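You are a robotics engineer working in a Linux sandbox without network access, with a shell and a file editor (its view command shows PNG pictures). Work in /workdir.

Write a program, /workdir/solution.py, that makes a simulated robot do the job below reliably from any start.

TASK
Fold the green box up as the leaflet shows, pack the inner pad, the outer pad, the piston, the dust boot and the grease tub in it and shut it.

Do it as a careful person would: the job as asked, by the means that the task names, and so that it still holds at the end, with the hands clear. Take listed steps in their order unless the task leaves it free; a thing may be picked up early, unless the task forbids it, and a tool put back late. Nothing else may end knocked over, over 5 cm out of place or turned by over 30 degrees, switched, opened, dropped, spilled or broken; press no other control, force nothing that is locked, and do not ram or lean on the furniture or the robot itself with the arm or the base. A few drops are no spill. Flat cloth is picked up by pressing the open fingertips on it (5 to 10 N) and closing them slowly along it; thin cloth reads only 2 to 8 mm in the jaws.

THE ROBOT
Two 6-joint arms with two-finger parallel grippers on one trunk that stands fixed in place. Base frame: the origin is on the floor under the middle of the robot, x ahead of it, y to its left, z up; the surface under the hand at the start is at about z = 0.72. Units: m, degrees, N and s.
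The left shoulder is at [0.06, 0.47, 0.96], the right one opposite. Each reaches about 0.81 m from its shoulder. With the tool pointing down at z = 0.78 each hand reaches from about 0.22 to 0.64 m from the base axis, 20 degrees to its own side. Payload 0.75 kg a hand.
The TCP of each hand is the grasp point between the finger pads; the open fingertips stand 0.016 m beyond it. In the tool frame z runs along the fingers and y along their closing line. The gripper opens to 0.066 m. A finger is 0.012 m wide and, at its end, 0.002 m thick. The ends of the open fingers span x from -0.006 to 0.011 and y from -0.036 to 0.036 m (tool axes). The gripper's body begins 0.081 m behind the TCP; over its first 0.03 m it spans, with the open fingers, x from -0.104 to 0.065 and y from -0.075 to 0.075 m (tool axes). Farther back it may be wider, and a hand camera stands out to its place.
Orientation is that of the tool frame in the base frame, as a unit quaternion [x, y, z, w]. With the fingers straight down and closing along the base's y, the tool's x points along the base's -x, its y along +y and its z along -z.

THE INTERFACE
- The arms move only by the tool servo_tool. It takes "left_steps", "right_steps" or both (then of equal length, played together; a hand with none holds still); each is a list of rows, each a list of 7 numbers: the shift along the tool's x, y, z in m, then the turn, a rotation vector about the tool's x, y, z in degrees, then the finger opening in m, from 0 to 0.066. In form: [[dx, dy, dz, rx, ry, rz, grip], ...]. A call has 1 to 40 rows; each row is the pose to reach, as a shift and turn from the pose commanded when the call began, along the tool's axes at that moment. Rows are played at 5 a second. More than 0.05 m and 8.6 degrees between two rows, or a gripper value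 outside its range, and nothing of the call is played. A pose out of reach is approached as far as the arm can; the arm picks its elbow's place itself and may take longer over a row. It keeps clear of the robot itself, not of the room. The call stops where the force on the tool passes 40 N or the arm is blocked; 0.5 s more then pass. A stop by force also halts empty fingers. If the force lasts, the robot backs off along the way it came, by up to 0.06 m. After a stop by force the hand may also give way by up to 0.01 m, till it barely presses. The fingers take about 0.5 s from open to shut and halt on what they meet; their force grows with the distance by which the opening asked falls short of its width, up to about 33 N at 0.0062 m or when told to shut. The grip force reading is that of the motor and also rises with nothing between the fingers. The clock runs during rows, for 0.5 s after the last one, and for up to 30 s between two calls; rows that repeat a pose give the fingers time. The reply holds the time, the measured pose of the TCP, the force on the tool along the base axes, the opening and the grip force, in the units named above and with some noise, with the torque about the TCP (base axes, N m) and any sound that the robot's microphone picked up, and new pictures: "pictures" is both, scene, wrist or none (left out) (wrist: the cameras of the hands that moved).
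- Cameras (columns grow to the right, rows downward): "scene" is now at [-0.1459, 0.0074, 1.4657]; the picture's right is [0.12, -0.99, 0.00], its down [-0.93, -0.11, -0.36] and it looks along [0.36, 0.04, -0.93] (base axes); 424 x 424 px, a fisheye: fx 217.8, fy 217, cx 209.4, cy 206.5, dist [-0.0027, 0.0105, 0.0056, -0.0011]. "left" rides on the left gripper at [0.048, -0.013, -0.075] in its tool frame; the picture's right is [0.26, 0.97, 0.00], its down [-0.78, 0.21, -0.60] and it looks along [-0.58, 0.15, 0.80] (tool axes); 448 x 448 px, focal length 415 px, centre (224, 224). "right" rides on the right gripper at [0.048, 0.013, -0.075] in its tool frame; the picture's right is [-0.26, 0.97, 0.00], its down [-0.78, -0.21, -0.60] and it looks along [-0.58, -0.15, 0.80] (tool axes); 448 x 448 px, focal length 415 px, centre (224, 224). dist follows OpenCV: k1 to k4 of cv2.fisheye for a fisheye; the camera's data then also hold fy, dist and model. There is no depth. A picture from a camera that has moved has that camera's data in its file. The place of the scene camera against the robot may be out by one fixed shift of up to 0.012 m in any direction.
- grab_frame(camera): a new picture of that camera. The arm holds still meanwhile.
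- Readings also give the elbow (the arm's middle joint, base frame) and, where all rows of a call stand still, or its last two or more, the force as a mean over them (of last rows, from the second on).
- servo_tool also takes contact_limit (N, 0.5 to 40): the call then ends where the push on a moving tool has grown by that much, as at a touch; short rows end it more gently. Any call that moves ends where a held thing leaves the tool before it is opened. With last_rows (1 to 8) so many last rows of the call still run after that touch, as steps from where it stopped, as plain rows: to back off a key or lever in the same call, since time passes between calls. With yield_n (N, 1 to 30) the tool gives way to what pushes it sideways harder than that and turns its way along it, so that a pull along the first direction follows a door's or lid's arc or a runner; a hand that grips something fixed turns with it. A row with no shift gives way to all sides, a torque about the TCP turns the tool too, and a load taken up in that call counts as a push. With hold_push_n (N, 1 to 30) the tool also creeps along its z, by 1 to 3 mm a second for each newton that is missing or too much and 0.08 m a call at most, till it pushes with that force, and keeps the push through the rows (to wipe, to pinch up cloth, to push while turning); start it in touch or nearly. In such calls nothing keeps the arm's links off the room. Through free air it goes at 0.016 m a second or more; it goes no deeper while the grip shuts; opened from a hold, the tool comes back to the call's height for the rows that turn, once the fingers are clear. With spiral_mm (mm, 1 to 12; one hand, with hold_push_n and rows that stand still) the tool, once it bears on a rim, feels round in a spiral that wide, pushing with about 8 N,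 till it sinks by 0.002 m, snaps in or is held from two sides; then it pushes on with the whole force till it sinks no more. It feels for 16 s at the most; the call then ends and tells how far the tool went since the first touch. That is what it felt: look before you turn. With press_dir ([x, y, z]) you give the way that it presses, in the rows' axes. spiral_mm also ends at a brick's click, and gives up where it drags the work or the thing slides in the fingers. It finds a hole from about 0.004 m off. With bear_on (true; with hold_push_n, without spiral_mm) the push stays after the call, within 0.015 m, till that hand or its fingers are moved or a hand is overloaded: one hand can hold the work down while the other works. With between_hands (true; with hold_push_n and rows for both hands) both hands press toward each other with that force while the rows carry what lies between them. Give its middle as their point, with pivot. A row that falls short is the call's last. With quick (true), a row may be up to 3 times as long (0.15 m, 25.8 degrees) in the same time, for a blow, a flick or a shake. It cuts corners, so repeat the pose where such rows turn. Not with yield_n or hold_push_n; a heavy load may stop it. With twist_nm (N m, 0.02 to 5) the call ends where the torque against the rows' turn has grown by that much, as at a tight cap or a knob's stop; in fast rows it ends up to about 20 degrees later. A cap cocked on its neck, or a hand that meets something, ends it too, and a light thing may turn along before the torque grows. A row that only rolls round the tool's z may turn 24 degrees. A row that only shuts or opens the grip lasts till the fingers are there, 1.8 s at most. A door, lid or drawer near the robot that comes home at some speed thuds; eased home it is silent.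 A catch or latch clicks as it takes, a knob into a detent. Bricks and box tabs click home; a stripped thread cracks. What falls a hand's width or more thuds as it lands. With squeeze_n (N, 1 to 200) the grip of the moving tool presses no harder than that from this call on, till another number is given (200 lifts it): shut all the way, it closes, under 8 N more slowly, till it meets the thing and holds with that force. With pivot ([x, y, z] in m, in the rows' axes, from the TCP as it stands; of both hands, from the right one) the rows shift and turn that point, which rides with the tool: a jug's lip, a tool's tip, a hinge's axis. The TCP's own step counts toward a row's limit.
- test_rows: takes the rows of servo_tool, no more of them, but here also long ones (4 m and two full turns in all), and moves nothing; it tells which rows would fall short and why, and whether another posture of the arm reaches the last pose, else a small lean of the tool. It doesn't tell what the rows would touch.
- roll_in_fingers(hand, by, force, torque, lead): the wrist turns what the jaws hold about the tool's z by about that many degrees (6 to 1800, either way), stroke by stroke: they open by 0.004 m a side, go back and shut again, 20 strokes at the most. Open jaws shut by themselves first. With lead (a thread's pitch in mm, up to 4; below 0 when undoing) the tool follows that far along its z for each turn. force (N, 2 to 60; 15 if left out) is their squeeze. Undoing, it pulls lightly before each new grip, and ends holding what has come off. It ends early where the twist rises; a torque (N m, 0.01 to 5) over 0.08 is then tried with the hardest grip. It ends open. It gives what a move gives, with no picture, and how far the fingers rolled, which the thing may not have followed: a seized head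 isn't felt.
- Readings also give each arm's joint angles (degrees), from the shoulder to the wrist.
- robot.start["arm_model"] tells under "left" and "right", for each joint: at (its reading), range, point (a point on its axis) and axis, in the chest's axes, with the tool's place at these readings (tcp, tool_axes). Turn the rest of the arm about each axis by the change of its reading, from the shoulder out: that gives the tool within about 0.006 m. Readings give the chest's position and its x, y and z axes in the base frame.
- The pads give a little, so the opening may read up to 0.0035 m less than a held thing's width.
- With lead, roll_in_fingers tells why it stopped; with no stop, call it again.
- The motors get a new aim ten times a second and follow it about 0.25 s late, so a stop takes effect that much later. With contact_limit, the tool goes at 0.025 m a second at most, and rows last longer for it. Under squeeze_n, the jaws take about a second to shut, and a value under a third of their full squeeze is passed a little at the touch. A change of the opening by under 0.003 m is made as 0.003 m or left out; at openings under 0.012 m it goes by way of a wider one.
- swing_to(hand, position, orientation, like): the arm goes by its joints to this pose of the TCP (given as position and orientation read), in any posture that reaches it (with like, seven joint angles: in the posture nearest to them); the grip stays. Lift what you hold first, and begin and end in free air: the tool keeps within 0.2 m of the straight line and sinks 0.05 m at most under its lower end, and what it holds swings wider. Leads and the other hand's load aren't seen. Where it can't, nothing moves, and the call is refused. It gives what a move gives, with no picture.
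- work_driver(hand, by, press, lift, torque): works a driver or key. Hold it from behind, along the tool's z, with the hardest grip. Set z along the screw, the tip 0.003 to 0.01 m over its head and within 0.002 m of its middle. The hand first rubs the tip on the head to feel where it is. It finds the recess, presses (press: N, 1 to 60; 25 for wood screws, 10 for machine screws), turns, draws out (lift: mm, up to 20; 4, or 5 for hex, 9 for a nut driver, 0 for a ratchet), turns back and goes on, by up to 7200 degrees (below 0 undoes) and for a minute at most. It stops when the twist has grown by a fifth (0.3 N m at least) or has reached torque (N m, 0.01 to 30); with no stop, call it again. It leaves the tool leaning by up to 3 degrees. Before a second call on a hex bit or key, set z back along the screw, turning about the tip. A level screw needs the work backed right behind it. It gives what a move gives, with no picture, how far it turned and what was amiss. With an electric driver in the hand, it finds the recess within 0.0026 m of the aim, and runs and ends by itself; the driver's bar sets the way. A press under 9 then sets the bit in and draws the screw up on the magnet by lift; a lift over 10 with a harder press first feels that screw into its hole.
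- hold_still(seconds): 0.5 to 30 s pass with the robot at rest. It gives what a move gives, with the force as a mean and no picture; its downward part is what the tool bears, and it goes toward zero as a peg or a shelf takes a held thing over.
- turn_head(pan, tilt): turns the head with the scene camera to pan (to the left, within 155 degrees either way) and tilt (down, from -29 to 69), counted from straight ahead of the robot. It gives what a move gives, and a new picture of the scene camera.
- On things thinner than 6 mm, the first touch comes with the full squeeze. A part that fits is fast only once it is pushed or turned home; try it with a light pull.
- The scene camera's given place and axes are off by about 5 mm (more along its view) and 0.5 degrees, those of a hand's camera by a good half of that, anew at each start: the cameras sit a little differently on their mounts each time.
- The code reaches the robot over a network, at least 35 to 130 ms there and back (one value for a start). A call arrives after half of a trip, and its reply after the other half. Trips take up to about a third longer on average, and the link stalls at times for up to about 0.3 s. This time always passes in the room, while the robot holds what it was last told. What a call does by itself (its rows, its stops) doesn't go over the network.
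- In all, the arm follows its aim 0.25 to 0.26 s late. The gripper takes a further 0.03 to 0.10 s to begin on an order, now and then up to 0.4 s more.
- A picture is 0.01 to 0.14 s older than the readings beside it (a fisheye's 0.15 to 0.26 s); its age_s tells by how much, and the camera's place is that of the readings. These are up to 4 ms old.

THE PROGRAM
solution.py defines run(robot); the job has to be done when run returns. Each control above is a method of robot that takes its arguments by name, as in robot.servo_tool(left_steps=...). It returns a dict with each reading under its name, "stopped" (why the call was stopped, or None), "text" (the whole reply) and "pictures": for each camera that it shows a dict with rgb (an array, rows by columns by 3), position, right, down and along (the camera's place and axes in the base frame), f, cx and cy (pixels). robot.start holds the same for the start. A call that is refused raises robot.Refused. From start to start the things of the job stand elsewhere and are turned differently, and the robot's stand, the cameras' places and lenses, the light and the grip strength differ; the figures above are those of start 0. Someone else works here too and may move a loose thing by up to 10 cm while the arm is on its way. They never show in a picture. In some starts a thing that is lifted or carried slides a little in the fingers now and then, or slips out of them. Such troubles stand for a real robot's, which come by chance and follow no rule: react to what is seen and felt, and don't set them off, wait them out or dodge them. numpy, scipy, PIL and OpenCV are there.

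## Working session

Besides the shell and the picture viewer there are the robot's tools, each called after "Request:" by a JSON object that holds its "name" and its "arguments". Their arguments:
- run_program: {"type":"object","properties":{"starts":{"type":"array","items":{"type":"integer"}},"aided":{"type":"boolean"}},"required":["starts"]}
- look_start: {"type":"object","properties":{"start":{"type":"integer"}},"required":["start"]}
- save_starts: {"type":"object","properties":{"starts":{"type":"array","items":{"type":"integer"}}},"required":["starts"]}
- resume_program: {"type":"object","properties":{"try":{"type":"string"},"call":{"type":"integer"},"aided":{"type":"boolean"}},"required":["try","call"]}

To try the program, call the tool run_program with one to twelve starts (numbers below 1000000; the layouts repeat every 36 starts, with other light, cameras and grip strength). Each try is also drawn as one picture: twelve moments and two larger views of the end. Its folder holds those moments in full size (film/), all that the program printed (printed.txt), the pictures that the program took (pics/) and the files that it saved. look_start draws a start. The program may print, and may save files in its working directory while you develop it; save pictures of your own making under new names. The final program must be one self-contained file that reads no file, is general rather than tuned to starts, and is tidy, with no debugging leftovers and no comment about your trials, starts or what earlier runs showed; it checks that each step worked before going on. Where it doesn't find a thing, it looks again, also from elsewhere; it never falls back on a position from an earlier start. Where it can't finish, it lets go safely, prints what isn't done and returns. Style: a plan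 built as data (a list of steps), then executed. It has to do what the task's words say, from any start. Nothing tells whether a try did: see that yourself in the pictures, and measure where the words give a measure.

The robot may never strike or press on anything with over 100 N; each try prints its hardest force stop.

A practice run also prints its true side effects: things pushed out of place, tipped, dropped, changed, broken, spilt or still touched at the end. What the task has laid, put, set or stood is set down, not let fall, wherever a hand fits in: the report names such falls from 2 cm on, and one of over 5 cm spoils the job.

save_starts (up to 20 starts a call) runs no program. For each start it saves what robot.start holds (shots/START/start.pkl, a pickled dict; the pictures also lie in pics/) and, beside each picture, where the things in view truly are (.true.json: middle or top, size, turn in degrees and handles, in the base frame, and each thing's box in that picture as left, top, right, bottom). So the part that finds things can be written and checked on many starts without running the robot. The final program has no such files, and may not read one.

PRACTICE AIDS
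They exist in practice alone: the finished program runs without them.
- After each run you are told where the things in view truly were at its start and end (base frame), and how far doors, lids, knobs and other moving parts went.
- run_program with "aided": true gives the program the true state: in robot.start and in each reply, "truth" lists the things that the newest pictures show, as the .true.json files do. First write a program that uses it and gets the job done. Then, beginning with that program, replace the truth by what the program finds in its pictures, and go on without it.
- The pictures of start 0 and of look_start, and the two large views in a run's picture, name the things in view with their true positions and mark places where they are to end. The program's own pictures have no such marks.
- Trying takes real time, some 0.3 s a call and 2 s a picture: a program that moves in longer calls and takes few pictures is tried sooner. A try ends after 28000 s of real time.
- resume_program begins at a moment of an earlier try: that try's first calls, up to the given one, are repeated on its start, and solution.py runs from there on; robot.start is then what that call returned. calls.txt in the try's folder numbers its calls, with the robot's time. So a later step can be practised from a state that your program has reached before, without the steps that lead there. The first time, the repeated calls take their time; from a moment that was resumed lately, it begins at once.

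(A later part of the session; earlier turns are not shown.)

```bash
cd /workdir && cat src/a_head.py src/c_model.py src/d_see.py src/e_fit.py
```

```text
import re

import numpy as np
import cv2
from scipy.spatial.transform import Rotation

HANDS = ('left', 'right')
OTHER = {'left': 'right', 'right': 'left'}
EX, EY, EZ = np.eye(3)


# ---------------------------------------------------------------- rigid motions

def vec(*v):
    return np.array(v, float)


def unit(v):
    return np.asarray(v, float) / np.linalg.norm(v)


def turn(axis, degrees):
    """The rotation matrix about a unit axis."""
    return cv2.Rodrigues(np.asarray(axis, float) * np.radians(degrees))[0]


def rotvec(R):
    """The rotation vector of a matrix, in radians."""
    return Rotation.from_matrix(R).as_rotvec()


def frame(R=np.eye(3), p=(0, 0, 0)):
    T = np.eye(4)
    T[:3, :3], T[:3, 3] = R, p
    return T


def inv(T):
    return frame(T[:3, :3].T, -T[:3, :3].T @ T[:3, 3])


def apply(T, points):
    return np.asarray(points, float) @ T[:3, :3].T + T[:3, 3]


def hinge(axis, point, degrees):
    """The motion that turns about a line."""
    R = turn(axis, degrees)
    return frame(R, point - R @ point)


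def blend(A, B, s):
    """The pose a share s of the way from A to B."""
    w = rotvec(A[:3, :3].T @ B[:3, :3])
    return frame(A[:3, :3] @ cv2.Rodrigues(w * s)[0], A[:3, 3] + s * (B[:3, 3] - A[:3, 3]))


def wrap(degrees):
    return (degrees + 180) % 360 - 180


# ---------------------------------------------------------------- the box's geometry
# Box axes: origin under the middle of the floor, X along the front wall, Y toward the lid, Z up.

CARD = .003


def _both(half):
    return half + [(-x, y) for x, y in half[::-1]]


def _panels():
    """name: (parent, hinge point, hinge axis, outline), all in the flat blank, from millimetres."""
    table = {
        'floor': (None, (0, 0), EX, _both([(101.5, -76.5), (101.5, 76.5)])),
        'front': ('floor', (0, -76.5), -EX, _both([(101.5, -124.7), (101.5, -76.5)])),
        'top': ('front', (0, -124.7), -EX, _both([(98.5, -131.5), (98.5, -124.7)])),
        'inner': ('top', (0, -131.5), -EX, _both([(38.5, -176.3), (40, -179.3), (71.5, -179.3), (73.5, -176.3), (94.7, -176.3), (98.7, -131.5)])),
        'back': ('floor', (0, 76.5), EX, _both([(101.5, 76.5), (101.5, 124.7)])),
        'lid': ('back', (0, 124.7), EX, _both([(97.5, 124.7), (97.5, 267.8)])),
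        'flap': ('lid', (0, 267.8), EX, _both([(91.8, 267.8), (81, 307.2)])),
    }
    for s, tag in ((-1, 'L'), (1, 'R')):
        def put(name, parent, point, axis, outline):
            table[name + tag] = (parent, (s * point[0], point[1]), axis, [(s * x, y) for x, y in outline][::s])
        put('side', 'floor', (101.5, 0), -s * EY, [(101.5, -73.3), (149.2, -73.3), (149.2, 73.3), (101.5, 73.3)])
        put('fear', 'side' + tag, (126, -73.3), -EX, [(104.3, -132.4), (137, -132.4), (147.2, -113), (147.2, -73.3), (104.3, -73.3)])
        put('bear', 'side' + tag, (126, 73.3), EX, [(104.3, 73.3), (147.2, 73.3), (147.2, 108), (137, 128.3), (104.3, 128.3)])
        put('wing', 'lid', (97.2, 196), -s * EY, [(97.2, 130.5), (103, 131.8), (110, 135.1), (117, 142), (125, 152.9), (137, 173.3), (137, 246), (97.2, 260.1)])
    return {name: (parent, vec(*point, 1.5) / 1000, axis, np.array(outline, float) / 1000)
            for name, (parent, point, axis, outline) in table.items()}


PANELS = _panels()
FOLDS = [name for name in PANELS if name != 'floor']
SLOTS = [np.array([(s * x, y) for x, y in ((37.6, -71.8), (74, -71.8), (74, -67.4), (37.6, -67.4))][::s]) / 1000 for s in (-1, 1)]


def panel_frames(angles):
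    """Where each panel's flat coordinates go in box axes, at these fold angles (degrees)."""
    F = {'floor': np.eye(4)}
    for name in FOLDS:
        parent, point, axis, _ = PANELS[name]
        a = angles.get(name, 0.)
        F[name] = F[parent] @ hinge(axis, point, a) if a else F[parent]
    return F


# ---------------------------------------------------------------- pictures

class View:
    """One picture with its camera."""

    def __init__(self, picture, pose=None, own_fingers=None):
        self.rgb = np.asarray(picture['rgb'], np.float32)
        self.pose = frame(np.array([picture[k] for k in ('right', 'down', 'along')]).T, picture['position']) if pose is None else pose
        self.focal = vec(picture['f'], picture.get('fy', picture['f']))
        self.centre = vec(picture['cx'], picture['cy']) - .5
        self.dist = np.asarray(picture['dist'], float) if picture.get('model') == 'fisheye' else None
        r, g, b = cv2.split(cv2.GaussianBlur(self.rgb, (0, 0), .7))
        self.light = (r + g + b) / 3
        self.green = np.clip(np.minimum(g - (r + b) / 2, g - r + .3 * self.light), 0, None)
        self.share = self.green / (self.light + 8)
        self.hidden = np.zeros(self.light.shape, np.float32) if own_fingers is None else own_fingers

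    def pixels(self, P):
        """Where points, given in camera axes, lie in the picture."""
        if self.dist is None:
            return P[..., :2] / np.maximum(P[..., 2:], 1e-3) * self.focal + self.centre
        r = np.maximum(np.linalg.norm(P[..., :2], axis=-1, keepdims=True), 1e-9)
        t = np.arctan2(r, P[..., 2:])
        return P[..., :2] / r * t * np.polyval([*self.dist[::-1], 1], t * t) * self.focal + self.centre

    def rays(self, uv):
        """The directions, in camera axes, of these pixels."""
        m = (uv - self.centre) / self.focal
        if self.dist is None:
            d = np.concatenate([m, np.ones_like(m[..., :1])], -1)
            return d / np.linalg.norm(d, axis=-1, keepdims=True)
        r = np.maximum(np.linalg.norm(m, axis=-1, keepdims=True), 1e-9)
        t = r
        for _ in range(4):
            t = r / np.polyval([*self.dist[::-1], 1], t * t)
        return np.concatenate([m / r * np.sin(t), np.cos(t)], -1)

    def project(self, P):
        return self.pixels(apply(inv(self.pose), P))

    def onto(self, uv, height):
        """Where the pixels' rays meet a level plane."""
        d = self.rays(np.asarray(uv, float)) @ self.pose[:3, :3].T
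        return self.pose[:3, 3] + d * (height - self.pose[2, 3]) / np.minimum(d[..., 2:], -1e-3)

    def inside(self, uv, margin=3):
        return ((uv > margin) & (uv < np.array(self.light.shape[::-1]) - 1 - margin)).all(-1)


def sample(image, uv):
    uv = np.asarray(uv, np.float32)
    shape = uv.shape[:-1]
    if uv.size == 0:
        return np.zeros(shape + image.shape[2:], np.float32)
    grid = uv if uv.ndim == 3 else uv.reshape(-1, 1, 2)
    return cv2.remap(image, grid[..., 0], grid[..., 1], cv2.INTER_LINEAR, borderMode=cv2.BORDER_REPLICATE).reshape(shape + image.shape[2:])


def _rim(outline, hole=False, step=.004):
    """Points along an outline, with the outward direction at each."""
    points, normals = [], []
    for a, b in zip(outline, np.roll(outline, -1, 0)):
        n = int(round(np.linalg.norm(b - a) / step))
        d = unit(b - a) * (-1 if hole else 1)
        points += [a + (b - a) * (k + .5) / n for k in range(n)]
        normals += [(d[1], -d[0])] * n
    return np.array(points), np.array(normals)


def _stencil(name):
    """A panel as a mask of two cells a millimetre, and the corner where it begins."""
    outline = PANELS[name][3]
    corner = outline.min(0) - .002
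    mask = np.zeros(np.ceil((outline.max(0) + .002 - corner) * 2000).astype(int)[::-1], np.uint8)
    for shape, value in [(outline, 1)] + [(slot, 0) for slot in SLOTS if name == 'floor']:
        cv2.fillPoly(mask, [np.round((shape - corner) * 32000).astype(np.int32)], value, shift=4)
    return mask, corner


NAMES = list(PANELS)
STENCILS = [_stencil(name) for name in NAMES]
_rims = [(k, *_rim(PANELS[name][3])) for k, name in enumerate(NAMES)] + [(0, *_rim(slot, True)) for slot in SLOTS]
RIM_PANEL = np.concatenate([np.full(len(p), k) for k, p, n in _rims])
RIM_POINT = np.vstack([p for k, p, n in _rims])
RIM_NORMAL = np.vstack([n for k, p, n in _rims])


def _carries(fold, name):
    return name is not None and (name == fold or _carries(fold, PANELS[name][0]))


CARRIES = {fold: np.array([_carries(fold, name) for name in NAMES]) for fold in FOLDS}


def cast(to_camera, rays):
    """For each ray the first panel that it meets (-1 for none) and how far off; to_camera holds each panel's frame."""
    hit, depth = np.full(len(rays), -1), np.full(len(rays), np.inf)
    for k, (mask, corner) in enumerate(STENCILS):
        T = inv(to_camera[k])
        o, d = T[:3, 3], rays @ T[:3, :3].T
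        t = ((CARD if o[2] > CARD / 2 else 0.) - o[2]) / np.where(np.abs(d[:, 2]) < 1e-6, 1e-6, d[:, 2])
        cell = np.clip(np.round((o[:2] + d[:, :2] * t[:, None] - corner) * 2000), 0, np.array(mask.shape[::-1]) - 1).astype(int)
        near = (mask[cell[:, 1], cell[:, 0]] > 0) & (t > .01) & (t < depth)
        hit[near], depth[near] = k, t[near]
    return hit, depth


def visible_rim(view, box_to_camera, frames):
    """The rim points that the camera should see: their panels, places in camera axes, pixels,
    outward directions in the picture, and the panel seen just outside of each (-1 for none)."""
    to_camera = np.array([box_to_camera @ frames[name] for name in NAMES])
    eye = np.array([inv(T)[2, 3] for T in to_camera]) - CARD / 2
    local = np.column_stack([RIM_POINT, np.where(eye > 0, CARD, 0.)[RIM_PANEL]])
    R = to_camera[RIM_PANEL, :3, :3]
    P = np.einsum('nij,nj->ni', R, local) + to_camera[RIM_PANEL, :3, 3]
    out = np.einsum('nij,nj->ni', R[:, :, :2], RIM_NORMAL)
    along = np.einsum('nij,nj->ni', R[:, :, :2], RIM_NORMAL[:, ::-1] * (-1, 1))
    uv = view.pixels(P)
    keep = (P[:, 2] > .03) & view.inside(uv) & (np.abs(eye)[RIM_PANEL] > .12 * np.linalg.norm(P, axis=1))
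    panel, P, uv, out, along = RIM_PANEL[keep], P[keep], uv[keep], out[keep], along[keep]
    normal = (view.pixels(P + 1e-4 * along) - uv)[:, ::-1] * (1, -1)
    normal /= np.maximum(np.linalg.norm(normal, axis=1, keepdims=True), 1e-9)
    normal *= np.sign((normal * (view.pixels(P + 1e-4 * out) - uv)).sum(1))[:, None]
    hit, _ = cast(to_camera, view.rays(np.vstack([uv - 2 * normal, uv + 2 * normal])))
    own, beyond = np.split(hit, 2)
    keep = own == panel
    return panel[keep], P[keep], uv[keep], normal[keep], beyond[keep]


def green_edges(view, uv, normal, reach):
    """How far along each normal the green ends, and whether such an edge was found."""
    steps = np.arange(-reach - 2, reach + 2.01, .5)
    line = uv[:, None] + normal[:, None] * steps[:, None]
    green, share, hidden = sample(view.green, line), sample(view.share, line), sample(view.hidden, line)
    inner, outer = green[:, :-8], green[:, 8:]
    at = steps[4:-4]
    fall = (green[:, 3:-5] - green[:, 5:-3]) / (inner + 4)
    good = (share[:, :-8] > .16) & (outer < .55 * inner) & (hidden[:, 8:] < .5) & (hidden[:, :-8] < .5) & view.inside(line[:, 4:-4])
    score = np.where(good, fall * np.exp(-.7 * (at / reach) ** 2), 0)
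    k = np.clip(score.argmax(1), 1, len(at) - 2)
    rows = np.arange(len(uv))
    slope = green[:, 3:-5] - green[:, 5:-3]
    a, b, c = slope[rows, k - 1], slope[rows, k], slope[rows, k + 1]
    fine = np.clip(.5 * (a - c) / np.minimum(a - 2 * b + c, -1e-6), -1, 1)
    return at[k] + .5 * fine, score[rows, k] > .06


# ---------------------------------------------------------------- the fingers in their own camera

CAMERA = {'left': frame(Rotation.from_rotvec([-31.17, -23.97, 72.38], degrees=True).as_matrix(), (.048, -.013, -.0745)),
          'right': frame(Rotation.from_rotvec([-25.65, -33.36, 100.75], degrees=True).as_matrix(), (.048, .013, -.0745))}
TIP = vec(.003, 0, .016)
WIDE = .066


def nudge(x):
    """The small motion with shift x[:3] and rotation vector x[3:]."""
    return frame(cv2.Rodrigues(np.asarray(x[3:6], float))[0], x[:3])


def finger_corners(side, width):
    return np.array([(x, side * (width / 2 + y), z) for z, xs, ys in ((.016, (-.002, .0076), (0, .003)), (-.045, (-.025, .029), (.005, .029)))
                     for x in xs for y in ys])


def finger_mask(view, mount, width, margin=4):
    mask = np.zeros(view.light.shape, np.uint8)
    for side in (-1, 1):
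        uv = view.pixels(apply(inv(mount), finger_corners(side, width)))
        cv2.fillConvexPoly(mask, cv2.convexHull(np.round(uv).astype(np.int32)), 1)
    return cv2.dilate(mask, np.ones((2 * margin + 1,) * 2)).astype(np.float32)


def find_mount(hand, views):
    """Where the camera sits on the hand, from the outline of the open fingers in its pictures."""
    rows = []
    for s in (-1, 1):
        a, b, c = vec(-1.9, s * 33, 16), vec(7.6, s * 33, 16), vec(7.6, s * 36.4, 16)
        for start, way, spread in ((a, vec(-.364, s * .102, -1), np.linspace(1.5, 30, 20)), (a, b - a, np.linspace(.2, .8, 8)),
                                   (c, vec(.204, s * .425, -1), np.linspace(1.5, 14, 12))):
            rows += [(start + way * t, way, vec(2.5, s * 37, -5)) for t in spread]
    points, ways, middles = (np.array(column) / 1000 for column in zip(*rows))
    light = np.percentile([v.light for v in views], 75, axis=0).astype(np.float32)
    spread, x = vec(.0025, .0025, .0025, .003, .003, .003), np.zeros(6)

    def seen(P, x):
        return views[0].pixels(apply(inv(CAMERA[hand] @ nudge(x)), P))

    for reach in (35, 25, 12, 6, 3, 3):
        uv = seen(points, x)
        normal = (seen(points + .01 * ways, x) - uv)[:, ::-1] * (1, -1)
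        normal *= (np.sign((normal * (uv - seen(middles, x))).sum(1)) / np.linalg.norm(normal, axis=1))[:, None]
        steps = np.arange(-reach - 2, reach + 2.1, .25)
        profile = sample(light, uv[:, None] + normal[:, None] * steps[:, None])
        dark, bright = profile[:, :-16], profile[:, 16:]
        score = (profile[:, 10:-6] - profile[:, 6:-10]) / (dark + 15) * (dark < 55) * (bright > 1.5 * dark + 8)
        slope = (profile[:, 10:-6] - profile[:, 6:-10]) * (score > .5 * score.max(1, keepdims=True))
        offset, found = steps[8:-8][slope.argmax(1)], score.max(1) > .15
        J = np.array([((seen(points, x + 1e-5 * e) - uv) * normal).sum(1) / 1e-5 for e in np.eye(6)]).T
        x = x + robust_step(J[found], offset[found], max(.5, reach / 5), np.diag(spread ** -2), -x)[0]
    return CAMERA[hand] @ nudge(x)


def robust_step(J, error, scale, prior, pull):
    """A least squares step that discounts outliers; the prior pulls toward the step pull. Also gives the weighted normal matrix."""
    step = np.zeros(J.shape[1])
    for k in (3, 2, 1, 1, 1):
        weight = 1 / (1 + ((error - J @ step) / (k * scale)) ** 2) / (3 * scale ** 2)
        H = J.T @ (J * weight[:, None])
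        step = np.linalg.solve(H + prior, J.T @ (weight * error) + prior @ pull)
    return step, H


# ---------------------------------------------------------------- fitting the box to pictures

class Fit:
    """The box's pose and fold angles, and a small correction of each camera, fitted to the edges in pictures."""

    def __init__(self, views, pose, angles=(), loose=(), box_spread=(.004, 2.), camera_spread=(.0012, .25), reaches=(12, 8, 5, 3, 3)):
        self.views, self.pose, self.angles, self.loose = views, pose.copy(), dict(angles), dict(loose)
        self.cameras = [v.pose.copy() for v in views]
        shift, yaw = box_spread
        spread = [shift, shift, .0004, .002, .002, np.radians(yaw)] + [np.radians(s) for s in self.loose.values()]
        spread += ([camera_spread[0]] * 3 + [np.radians(camera_spread[1])] * 3) * len(views)
        prior, total = np.diag(np.array(spread) ** -2.), np.zeros(len(spread))
        first = 6 + len(self.loose)
        for reach in reaches:
            J, error = self.measure(reach, len(spread))
            step, self.information = robust_step(J, error, max(.5, reach / 4), prior, -total)
            total += step
            self.pose = self.pose @ nudge(step[:6])
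            for name, change in zip(self.loose, step[6:first]):
                self.angles[name] = self.angles.get(name, 0.) + np.degrees(change)
            self.cameras = [C @ nudge(step[first + 6 * k:]) for k, C in enumerate(self.cameras)]
        self.close = np.abs(error - J @ step) < 1.2
        self.count, self.share = int(self.close.sum()), self.close.sum() / max(self.expected, 1)
        self.doubt = dict(zip(self.loose, np.degrees(np.sqrt(np.diag(np.linalg.inv(self.information + prior))[6:first]))))

    def measure(self, reach, size):
        frames = panel_frames(self.angles)
        rows, errors, self.expected = [], [], 0
        for k, (view, camera) in enumerate(zip(self.views, self.cameras)):
            T = inv(camera) @ self.pose
            panel, P, uv, normal, beyond = visible_rim(view, T, frames)
            use = (beyond < 0) & (sample(view.hidden, uv) < .5)
            self.expected += use.sum()
            offset, found = green_edges(view, uv[use], normal[use], reach if view.dist is None else max(2, reach / 3))
            panel, P, uv, normal = (a[use][found] for a in (panel, P, uv, normal))
            G = np.stack([((view.pixels(P + 1e-5 * e) - uv) * normal).sum(1) / 1e-5 for e in np.eye(3)], 1)
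            Pb, Gb = apply(inv(T), P), G @ T[:3, :3]
            J = np.zeros((len(P), size))
            J[:, :6] = np.hstack([Gb, np.cross(Pb, Gb)])
            for j, name in enumerate(self.loose):
                parent, point, axis, _ = PANELS[name]
                J[:, 6 + j] = np.cross(Pb - apply(frames[parent], point), Gb) @ (frames[parent][:3, :3] @ axis) * CARRIES[name][panel]
            column = 6 + len(self.loose) + 6 * k
            J[:, column:column + 6] = -np.hstack([G, np.cross(P, G)])
            rows.append(J)
            errors.append(offset[found])
        return np.vstack(rows), np.concatenate(errors)


def find_blank(view, table, guess=None, reach=None):
    """The flat blank's pose as one picture has it, by a search over places and turns, and how well it matches."""
    cell = .004
    middle = vec(.4, .15) if guess is None else guess[:2, 3]
    half = int(((reach or .35) + .33) / cell)
    x, y = np.meshgrid(*[middle[k] + cell * np.arange(-half, half + 1) for k in (0, 1)])
    P = apply(inv(view.pose), np.stack([x, y, np.full(x.shape, table + CARD)], -1))
    uv = view.pixels(P)
    known = view.inside(uv) & (P[..., 2] > .02) & (sample(view.hidden, uv) < .5)
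    red, blue = sample(view.rgb[..., 0], uv), sample(view.rgb[..., 2], uv)
    green = sample(view.share, uv) > .18
    evidence = (known * (green - 1. * (~green & (red > 1.25 * blue + 5)))).astype(np.float32)
    size = int(.33 / cell)
    yaw0 = 0. if guess is None else yaw_of(guess)
    best = (-np.inf, None)
    for yaw in yaw0 + (np.arange(-180, 180, 3.) if guess is None else np.arange(-9, 9.1, 1.5)):
        shape = np.zeros((2 * size + 1,) * 2, np.uint8)
        for _, _, _, outline in PANELS.values():
            cv2.fillPoly(shape, [np.round((outline @ turn(EZ, yaw)[:2, :2].T / cell + size) * 16).astype(np.int32)], 1, shift=4)
        match = cv2.matchTemplate(evidence, shape.astype(np.float32), cv2.TM_CCORR) / shape.sum()
        row, column = np.unravel_index(match.argmax(), match.shape)
        if match[row, column] > best[0]:
            best = (match[row, column], frame(turn(EZ, yaw), (x[0, column + size], y[row + size, 0], table)))
    return best[1], best[0]


def yaw_of(T):
    return np.degrees(np.arctan2(T[1, 0], T[0, 0]))
```

```bash
cd /workdir && cat src/f_rig.py src/g_room.py
```

```text
# ---------------------------------------------------------------- the robot

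TABLE = .72
STIFFNESS = vec(200, 280, 380, 40, 100, 20)
FRICTION = vec(.15, 1.1, .45, .3, .35, .25)
SAG = vec(0, 2.7, .7, 0, 0, 0)


class Trouble(Exception):
    """A step did not work."""


class Arm:
    """What is known of one arm: its readings, its last command, and how both differ from the truth."""

    def __init__(self, hand):
        self.hand = hand
        self.errors = np.zeros(15)
        self.mount = CAMERA[hand]
        self.lead = np.array([-FRICTION, FRICTION])
        self.way = np.zeros(6)
        self.astray = False
        self.q = self.goal = self.command = self.read = self.grip = self.width = None

    def true_pose(self, q, errors=None):
        e = self.errors if errors is None else errors
        return frame(p=e[6:9]) @ links(self.hand, q + np.degrees(e[:6]))[0] @ nudge(e[9:])

    def joints(self, T, like=None):
        """The joint readings at which the tool truly has the pose T."""
        e = self.errors
        q = joints_for(self.hand, frame(p=-e[6:9]) @ T @ inv(nudge(e[9:])), like)
        return None if q is None else q - np.degrees(e[:6])

    @property
    def pose(self):
        return self.true_pose(self.q)

    @property
    def aim(self):
        return self.true_pose(self.goal)

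    def push(self, q, force):
        """How far the joints must be told to go on for the fingertips to push with this force."""
        J = jacobian(self.hand, q)
        lever = links(self.hand, q)[0][:3, :3] @ TIP
        return np.degrees(J.T @ np.r_[force, np.cross(lever, force)] / STIFFNESS)

    def sag(self, q):
        T, points, axes = links(self.hand, q)
        return SAG * (np.cross(apply(T, (0, 0, -.1)) - points, EZ) * axes).sum(1)

    def ahead(self, q):
        """The lead that the joints need against their sag, and against their friction the way that they go now."""
        return self.sag(q) + self.lead.mean(0) + self.way * (self.lead[1] - self.lead[0]) / 2

    def resting(self):
        """The command that a stop leaves behind: it holds the arm where it is."""
        return links(self.hand, self.q + self.sag(self.q))[0]


def between(A, B, grip):
    """As few rows as will take the tool from one commanded pose to another."""
    D = inv(A) @ B
    n = int(max(np.linalg.norm(D[:3, 3]) / .049, np.degrees(np.linalg.norm(rotvec(D[:3, :3]))) / 8.5)) + 1
    return [(blend(A, B, k / n), grip) for k in range(1, n + 1)]


class Rig:
    """Moves the tools along true paths, and takes pictures."""

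    def __init__(self, robot):
        self.robot = robot
        self.arm = {h: Arm(h) for h in HANDS}
        self.scene_error, self.carrying = np.eye(4), False
        self.log = []
        self.take(robot.start)
        for arm in self.arm.values():
            arm.command, arm.goal, arm.grip = arm.read, arm.q, arm.width

    def take(self, reply):
        self.reply = reply
        for h, arm in self.arm.items():
            q = np.delete(reply[h + '_joint angles'], 2)
            arm.read = frame(Rotation.from_quat(reply[h + '_orientation']).as_matrix(), reply[h + '_position'])
            J = jacobian(h, q)[:3]
            miss = arm.read[:3, 3] - links(h, q)[0][:3, 3]
            arm.q = q + np.degrees(J.T @ np.linalg.solve(J @ J.T + .05 * np.eye(3), miss))
            arm.width, arm.force = reply[h + '_gripper_width'], np.array(reply[h + '_contact_force'])
        self.log.append(dict(reply={k: v for k, v in reply.items() if k != 'pictures'}, n=self.robot.n, state=pickle.dumps(getattr(self, 'state', None)), scene_error=self.scene_error, arms={h: pickle.loads(pickle.dumps(vars(a))) for h, a in self.arm.items()}))  # DEV

    def swing(self, hand, T, like=None):
        arm = self.arm[hand]
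        q = joints_for(hand, T, like)
        self.take(self.robot.swing_to(hand=hand, position=T[:3, 3].tolist(), orientation=Rotation.from_matrix(T[:3, :3]).as_quat().tolist(),
                                      like=np.insert(q, 2, 0).tolist()))
        arm.way, arm.command, arm.goal, arm.astray = np.zeros(6), T, q, False

    def send(self, tracks, **options):
        """Plays commanded poses with openings, a list for each hand. Card that gives way between the fingers does not end it."""
        length = max(map(len, tracks.values()))
        tracks = {h: track + track[-1:] * (length - len(track)) for h, track in tracks.items()}
        done, slips = 0, 0
        while done < length:
            count = min(40, length - done)
            for h, track in tracks.items():
                for k in range(1, count):
                    if np.linalg.norm(rotvec(self.arm[h].command[:3, :3].T @ track[done + k][0][:3, :3])) > np.radians(100):
                        count = min(count, k)
            steps = {}
            for h, track in tracks.items():
                moves = [(inv(self.arm[h].command) @ T, grip) for T, grip in track[done:done + count]]
                steps[h + '_steps'] = [[*D[:3, 3].tolist(), *np.degrees(rotvec(D[:3, :3])).tolist(), float(grip)] for D, grip in moves]
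                self.arm[h].command, self.arm[h].grip = track[done + count - 1]
            self.take(self.robot.servo_tool(**steps, **options))
            stopped = self.reply['stopped']
            if stopped or any('out of reach' in key for key in self.reply): print('stopped:', stopped, [v for k, v in self.reply.items() if 'out of reach' in k])  # DEV
            if stopped and 'left the tool' in stopped and not self.carrying and slips < 4:
                row = done + max(0, int(re.search(r'\d+', stopped)[0]) - 2)
                rest = {h: tracks[h][row:] if h in tracks else [(arm.command, arm.grip)] for h, arm in self.arm.items()}
                for h, arm in self.arm.items():
                    arm.command = arm.resting()
                    rest[h] = between(arm.command, *rest[h][0]) + rest[h][1:]
                length = max(map(len, rest.values()))
                tracks, done, slips = {h: track + track[-1:] * (length - len(track)) for h, track in rest.items()}, 0, slips + 1
            elif stopped or any('out of reach' in key for key in self.reply):
                for h in HANDS if stopped else tracks:
                    arm = self.arm[h]
                    arm.command, arm.goal, arm.way, arm.astray = arm.resting(), arm.q, np.zeros(6), True
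                return False
            else:
                done += count
        return True

    def track(self, hand, joints, grip=None, force=None, after=()):
        """The commands that take the joints through these readings, after some that are still to be sent."""
        arm = self.arm[hand]
        grips = np.broadcast_to(arm.grip if grip is None else grip, len(joints))
        forces = np.broadcast_to(np.zeros(3) if force is None else force, (len(joints), 3))
        rows, last, held = [], after[-1][0] if after else arm.command, arm.goal.copy()
        for q, grip, force in zip(joints, grips, forces):
            moved = np.abs(q - held) > .12
            arm.way, held = np.where(moved, np.sign(q - held), arm.way), np.where(moved, q, held)
            T = links(hand, q + arm.ahead(q) + arm.push(q, force))[0]
            rows += between(last, T, grip)
            last = T
        arm.goal = joints[-1]
        return rows

    def line(self, hand, poses, step=.025):
        """Joint readings along straight lines through these true poses."""
        arm = self.arm[hand]
        A, joints = arm.aim, [arm.goal]
        for B in poses:
            n = int(max(np.linalg.norm(B[:3, 3] - A[:3, 3]) / step, np.degrees(np.linalg.norm(rotvec(A[:3, :3].T @ B[:3, :3]))) / min(6.5, step * 500))) + 1
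            for k in range(1, n + 1):
                joints.append(arm.joints(blend(A, B, k / n), joints[-1]))
                if slack(joints[-1]) < -1:
                    raise Trouble(f'the {hand} hand cannot reach {B[:3, 3].round(3)}')
            A = B
        return joints[1:]

    def sweep(self, hand, q):
        """Joint readings along a straight line in the joints."""
        start = self.arm[hand].goal
        poses = [links(hand, start + (q - start) * s)[0] for s in np.linspace(0, 1, 13)]
        cost = max(max(np.linalg.norm(B[:3, 3] - A[:3, 3]) / .04, np.degrees(np.linalg.norm(rotvec(A[:3, :3].T @ B[:3, :3]))) / 7.5)
                   for A, B in zip(poses, poses[1:]))
        n = int(12 * cost) + 1
        return [start + (q - start) * k / n for k in range(1, n + 1)]

    def move(self, hand, poses, step=.025, grip=None, force=None, **options):
        poses = poses if isinstance(poses, list) else [poses]
        return self.send({hand: self.track(hand, self.line(hand, poses, step), grip, force)}, **options)

    def follow(self, hand, stroke, **options):
        """Goes through the points of a stroke; the opening changes in steps that the fingers can make."""
        arm, rows = self.arm[hand], []
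        before = given = arm.grip
        for way in stroke:
            joints, grips = self.line(hand, [way.pose], way.step), []
            for grip in np.linspace(before, way.grip, len(joints) + 1)[1:]:
                if abs(grip - given) >= .003 or grip == way.grip in (0, WIDE):
                    given = grip
                grips.append(given)
            rows += self.track(hand, joints, grips, way.force, rows)
            rows += rows[-1:] * way.wait
            before = way.grip
        return self.send({hand: rows}, **options)

    def wait(self, seconds):
        self.take(self.robot.hold_still(seconds=seconds))

    def press_home(self, hand, force, seconds, most=20.):
        """Stays at the goal for a while, pushing along a force as hard as it takes for the fingertips to be there."""
        arm, way = self.arm[hand], unit(force)
        for _ in range(int(seconds / 1.5)):
            miss = np.dot(apply(arm.aim, TIP) - apply(arm.pose, TIP), way)
            force = way * np.clip(np.dot(force, way) + 700 * miss, 0, most)
            if not self.send({hand: self.track(hand, [arm.goal], force=force) * 5}):
                return False
        return True

    def settle(self, hand, within=.0012, tries=3):
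        """In free air: brings the joints to their goal, and learns their friction on the way."""
        arm = self.arm[hand]
        for _ in range(tries):
            miss = arm.goal - arm.q
            if np.linalg.norm(apply(arm.aim, TIP) - apply(arm.pose, TIP)) < within:
                break
            for j in np.flatnonzero(np.abs(miss) > .1):
                if arm.way[j]:
                    arm.lead[int(arm.way[j] > 0), j] += .5 * miss[j]
                arm.way[j] = np.sign(miss[j])
            self.send({hand: self.track(hand, [arm.goal])})

    def look(self, camera):
        """A new picture, with the camera where it truly is."""
        reply = self.robot.grab_frame(camera=camera)
        view = View(reply['pictures'][camera])
        if camera == 'scene':
            view.pose = view.pose @ self.scene_error
        else:
            arm = self.arm[camera]
            view.hand, view.q = camera, arm.q
            view.pose = arm.pose @ arm.mount
            view.hidden = finger_mask(view, arm.mount, arm.width)
        self.log.append(dict(snap=camera, pic=reply['pictures'][camera], truth=reply.get('truth'), pose=view.pose, hidden=np.packbits(view.hidden > 0), q=getattr(view, 'q', None)))  # DEV
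        return view


def tool_pose(tip, z, y, finger=0, width=0.):
    """The tool's pose with a fingertip (the one at +y or -y; 0 for the middle) at tip, its z as given and its y as near to y as may be."""
    z = unit(z)
    y = unit(np.asarray(y, float) - z * np.dot(y, z))
    R = np.array([np.cross(y, z), y, z]).T
    return frame(R, tip - R @ (TIP + EY * finger * width / 2))


PARK = {h: tool_pose((.33, .47 * SIDE[h], 1.03), -EZ, EY) for h in HANDS}


def calibrate(rig, views, scene, pose):
    """Finds the errors of both arms' readings, and of the scene camera's place, from pictures of the flat blank. Gives the blank's pose."""
    for h, arm in rig.arm.items():
        arm.mount = find_mount(h, [v for v in views if v.hand == h])
    spread = np.r_[np.tile(np.r_[np.radians([.8, 1, 1, 2.5, 2, 2.5]), [.004] * 3, [.004] * 3, [.006] * 3], 2), .02, .02, .05]

    def unpack(x):
        return {'left': x[:15], 'right': x[15:30]}, frame(turn(EZ, yaw_of(pose) + np.degrees(x[32])), pose[:3, 3] + (x[30], x[31], 0))

    x, seen = np.zeros(33), []
    for rough in (True, False):
        errors, box = unpack(x)
        seen = []
        for view in views:
            arm = rig.arm[view.hand]
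            view.pose, view.hidden = arm.true_pose(view.q, errors[view.hand]) @ arm.mount, finger_mask(view, arm.mount, WIDE)
            guess = find_blank(view, TABLE, box, .07)[0] if rough else box
            fit = Fit([view], guess, box_spread=(1e-5, .01), camera_spread=(.02, 4.), reaches=(24, 16, 12, 8, 5, 3, 3) if rough else (8, 5, 3, 3))
            if fit.count > 60 and fit.share > .6:
                spread_of_view = np.linalg.inv(fit.information[6:, 6:] + np.eye(6)) + np.diag([.0005 ** 2] * 3 + [.0015 ** 2] * 3)
                seen.append((view, inv(fit.cameras[0]) @ fit.pose, np.linalg.cholesky(np.linalg.inv(spread_of_view)).T))

        def misses(x):
            errors, box = unpack(x)
            out = [x / spread]
            for view, box_in_camera, weight in seen:
                arm = rig.arm[view.hand]
                D = box_in_camera @ inv(box) @ arm.true_pose(view.q, errors[view.hand]) @ arm.mount
                out.append(weight @ np.r_[D[:3, 3], cv2.Rodrigues(D[:3, :3])[0][:, 0]])
            return np.concatenate(out)

        for scale in (100, 10, 3, 3):
            r = misses(x)
            J = np.array([(misses(x + 1e-6 * e) - r) / 1e-6 for e in np.eye(33)]).T
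            w = np.r_[np.ones(33), np.repeat(1 / (1 + (r[33:].reshape(-1, 6) ** 2).mean(1) / scale ** 2), 6)]
            x = x - np.linalg.solve(J.T @ (J * w[:, None]), J.T @ (w * r))
    errors, box = unpack(x)
    for h, arm in rig.arm.items():
        arm.errors = errors[h]
    print('calibration', [v.hand[0] for v, _, _ in seen], np.sqrt((r[33:].reshape(-1, 6) ** 2).mean(1)).round(1))  # DEV
    scene.pose = scene.pose @ inv(rig.scene_error)
    given = scene.pose
    scene.pose = box @ inv(pose) @ given
    fit = Fit([scene], box, box_spread=(1e-5, .01), camera_spread=(.01, .7))
    rig.scene_error = inv(given) @ fit.cameras[0]
    scene.pose = fit.cameras[0]
    return box, {h: sum(v.hand == h for v, _, _ in seen) for h in HANDS}


# ---------------------------------------------------------------- keeping clear

def _hand_balls():
    """Balls that cover a hand, in its tool axes: x, y, z, radius, and the finger that each rides on."""
    balls = [(x, y, -85, 15, 0) for x in (-10, 10) for y in range(-63, 64, 21)]
    balls += [(x, y, -79, 16, 0) for x in (33, 52) for y in (-18, 0, 18)]
    balls += [(x, 0, -114, 26, 0) for x in (-82, -56, -30)]
    balls += [(0, 0, z, radius, 0) for z, radius in ((-128, 42), (-163, 46), (-200, 44))]
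    for s in (-1, 1):
        for up in (2, 8, 15, 23, 33, 45, 60):
            radius = 1.5 + .18 * up
            balls += [(x, s * (1 + .26 * up), 16 - up, radius, s) for x in (-2.5 - .36 * up + radius, 3, 8.2 + .3 * up - radius)]
    balls = np.array(balls, float)
    return balls[:, :3] / 1000, balls[:, 3] / 1000, balls[:, 4]


BALL_POINT, BALL_RADIUS, BALL_FINGER = _hand_balls()
ARM_SHARES = np.linspace(.12, 1, 8)[:, None]
RADII = np.r_[BALL_RADIUS, .056, .056, .053, .044, .04, .04, .04, .04]
ON_FINGER = np.r_[BALL_FINGER != 0, np.zeros(len(ARM_SHARES), bool)]


def arm_balls(arm, q, width):
    """The middles of the balls that cover a hand and its forearm."""
    _, points, _ = links(arm.hand, q)
    hand = apply(arm.true_pose(q), BALL_POINT + np.outer(BALL_FINGER, EY) * width / 2)
    return np.vstack([hand, points[3] + (points[2] - points[3]) * ARM_SHARES])


def block(pose, low, high):
    """A solid between two corners, in the axes of a pose."""
    low, high = np.asarray(low, float), np.asarray(high, float)
    return inv(pose @ frame(p=(low + high) / 2)), (high - low) / 2


def distances(points, solids):
    """How far each point lies outside of the nearest solid."""
    if not solids:
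        return np.full(len(points), 1.)
    T, half = (np.array(column) for column in zip(*solids))
    d = np.abs(points @ T[:, :3, :3].transpose(0, 2, 1) + T[:, None, :3, 3]) - half[:, None]
    return (np.linalg.norm(np.maximum(d, 0), axis=2) + np.minimum(d.max(2), 0)).min(0)


DECK = block(np.eye(4), (-.5, -.8, TABLE + .02), (.183, .8, .836))
BENCH = block(np.eye(4), (0, -1, 0), (1.2, 1, TABLE))


class Way:
    """A point of a stroke: the tool's pose, the opening asked, the push, the length of a row on the way there,
    the opening expected, and how many rows it stays."""

    def __init__(self, pose, grip, force=(0, 0, 0), step=.025, width=None, wait=0):
        self.pose, self.grip, self.force, self.step, self.wait = pose, grip, np.asarray(force, float), step, wait
        self.width = grip if width is None else width


def raised(pose, height):
    return frame(p=EZ * height) @ pose


class Room:
    """What stands on the bench, and the motions that keep clear of it."""

    def __init__(self, rig):
        self.rig = rig
        self.box, self.angles = None, {}
        self.things = {}
        self.load = {h: np.zeros((0, 4)) for h in HANDS}

    def panels(self, but=(), above=0.):
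        frames = panel_frames(self.angles)
        return [block(self.box @ frames[name], (*outline.min(0), 0), (*outline.max(0), CARD))
                for name, (_, _, _, outline) in PANELS.items()
                if name not in but and self.box is not None and (outline @ frames[name][2, :2]).max() + frames[name][2, 3] > above - CARD]

    def gauge(self, hand, touch=None, beside=None):
        """A function that tells how clear a posture is. The fingers may meet the bench and what touch names.
        The other hand is where it stands now, or at the point beside."""
        arm, other = (self.rig.arm[h] for h in (hand, OTHER[hand]))
        others = arm_balls(other, other.joints(beside.pose), beside.width) if beside else arm_balls(other, other.q, other.width)
        fixed = [DECK] + [solid for name, solid in self.things.items() if name not in (touch or ())]
        for_body = [BENCH] + self.panels()
        for_fingers = for_body if touch is None else self.panels(touch, .008)
        load = self.load[hand]

        def clearance(q, width):
            balls = arm_balls(arm, q, width)
            gaps = np.minimum(distances(balls, fixed), (np.linalg.norm(balls[:, None] - others, axis=2) - RADII).min(1) - .004) - RADII
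            body = distances(balls[~ON_FINGER], for_body) - RADII[~ON_FINGER]
            fingers = distances(balls[ON_FINGER], for_fingers) - RADII[ON_FINGER]
            least = min(gaps.min(), body.min(), fingers.min())
            if len(load):
                least = min(least, (distances(apply(arm.true_pose(q), load[:, :3]), fixed + for_fingers) - load[:, 3]).min())
            return least
        return clearance

    def choose(self, hand, options, touch=(), beside=None, room=.012):
        """The best of some strokes, each given with a cost of its own, as (cost, stroke); the stroke is None if none will do.
        A stroke is a list of points, or a tuple of such lists."""
        arm, clearance = self.rig.arm[hand], self.gauge(hand, touch, beside)
        best = (np.inf, None)
        for cost, stroke in sorted(options, key=lambda option: option[0]):
            if cost >= best[0]:
                break
            joints, free, ways = [None], np.inf, sum(stroke, []) if isinstance(stroke, tuple) else stroke
            for way in ways:
                joints.append(arm.joints(way.pose, joints[-1]))
                free = min(free, slack(joints[-1]))
                if free < 3.5 or joints[-1][4] * joints[1][4] < 0:
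                    break
            else:
                cost += 3 * max(0, 1 - free / 14) + abs(joints[1][5] - arm.goal[5]) / 1500
                gap = min(clearance(q, way.width) for q, way in zip(joints[1:], ways)) if cost < best[0] else 0
                cost += 5 * max(0, 1 - gap / room)
                if gap > .001 and cost < best[0]:
                    best = (cost, stroke)
                    self.note = f'cost {cost:.2f} slack {free:.0f} gap {gap * 1000:.0f} q {joints[1].round()}'  # DEV
        return best

    def pair(self, holder, holds, held, jobs):
        """The hold that goes best with the other hand's jobs, each given as (options, touch). Gives (cost of all, hold)."""
        costs = sorted((self.choose(holder, [option], held) for option in holds), key=lambda pair: pair[0])
        best = (np.inf, None)
        for cost, stroke in costs[:16]:
            for options, touch in jobs:
                if cost < best[0]:
                    cost += self.choose(OTHER[holder], options, touch, stroke[-1])[0]
            if cost < best[0]:
                best = (cost, stroke)
        return best

    def best(self, hand, options, touch, what):
        stroke = self.choose(hand, options, touch)[1]
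        if stroke is None:
            raise Trouble(f'the {hand} hand cannot get at the {what}')
        print(what, hand, (stroke[0][0] if isinstance(stroke, tuple) else stroke[0]).pose[:3, 2].round(2), self.note)  # DEV
        return stroke

    def travel(self, hand, goal, grip=None):
        """Takes a hand through free air to a pose."""
        arm, clearance = self.rig.arm[hand], self.gauge(hand)
        if arm.astray:
            self.rig.swing(hand, raised(arm.read, .01), arm.q)
        grip = arm.grip if grip is None else grip
        width = max(grip, arm.width)
        start, end, park = arm.goal, arm.joints(goal), arm.joints(PARK[hand])
        ends = [clearance(q, width) for q in (start, end)]

        def lifted(q, height):
            pose = arm.true_pose(q)
            return arm.joints(frame(p=(0, SIDE[hand] * height[1], height[0])) @ pose, q)

        def worst(route):
            legs = [a + (b - a) * s for a, b in zip(route, route[1:]) for s in np.linspace(0, 1, 3 + int(np.abs(b - a).max() / 5))]
            return min(clearance(q, width) for q in legs)

        heights = ((.04, 0), (.06, .05), (.1, .02), (.1, .1), (.16, .08), (.14, .18))
        routes = [[start, end]] + [[start, lifted(start, h), lifted(end, h), end] for h in heights]
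        routes += [[start, lifted(start, h), np.r_[park[:5], (start[5] + end[5]) / 2], lifted(end, h), end] for h in heights]
        best = (-np.inf, None)
        for route in routes:
            if all(q is not None for q in route) and min(map(slack, route[1:])) > 1:
                best = max(best, (worst(route), route), key=lambda pair: pair[0])
                if best[0] > min(.02, min(ends) - .001):
                    break
        if best[0] < min(.003, min(ends) - .002):
            raise Trouble(f'the {hand} hand finds no free way')
        rows = []
        for q in best[1][1:]:
            rows += self.rig.track(hand, self.rig.sweep(hand, q), grip, after=rows)
        if not self.rig.send({hand: rows}):
            raise Trouble(f'the {hand} hand was stopped on its way')

    def park(self, hand):
        self.travel(hand, PARK[hand])
```

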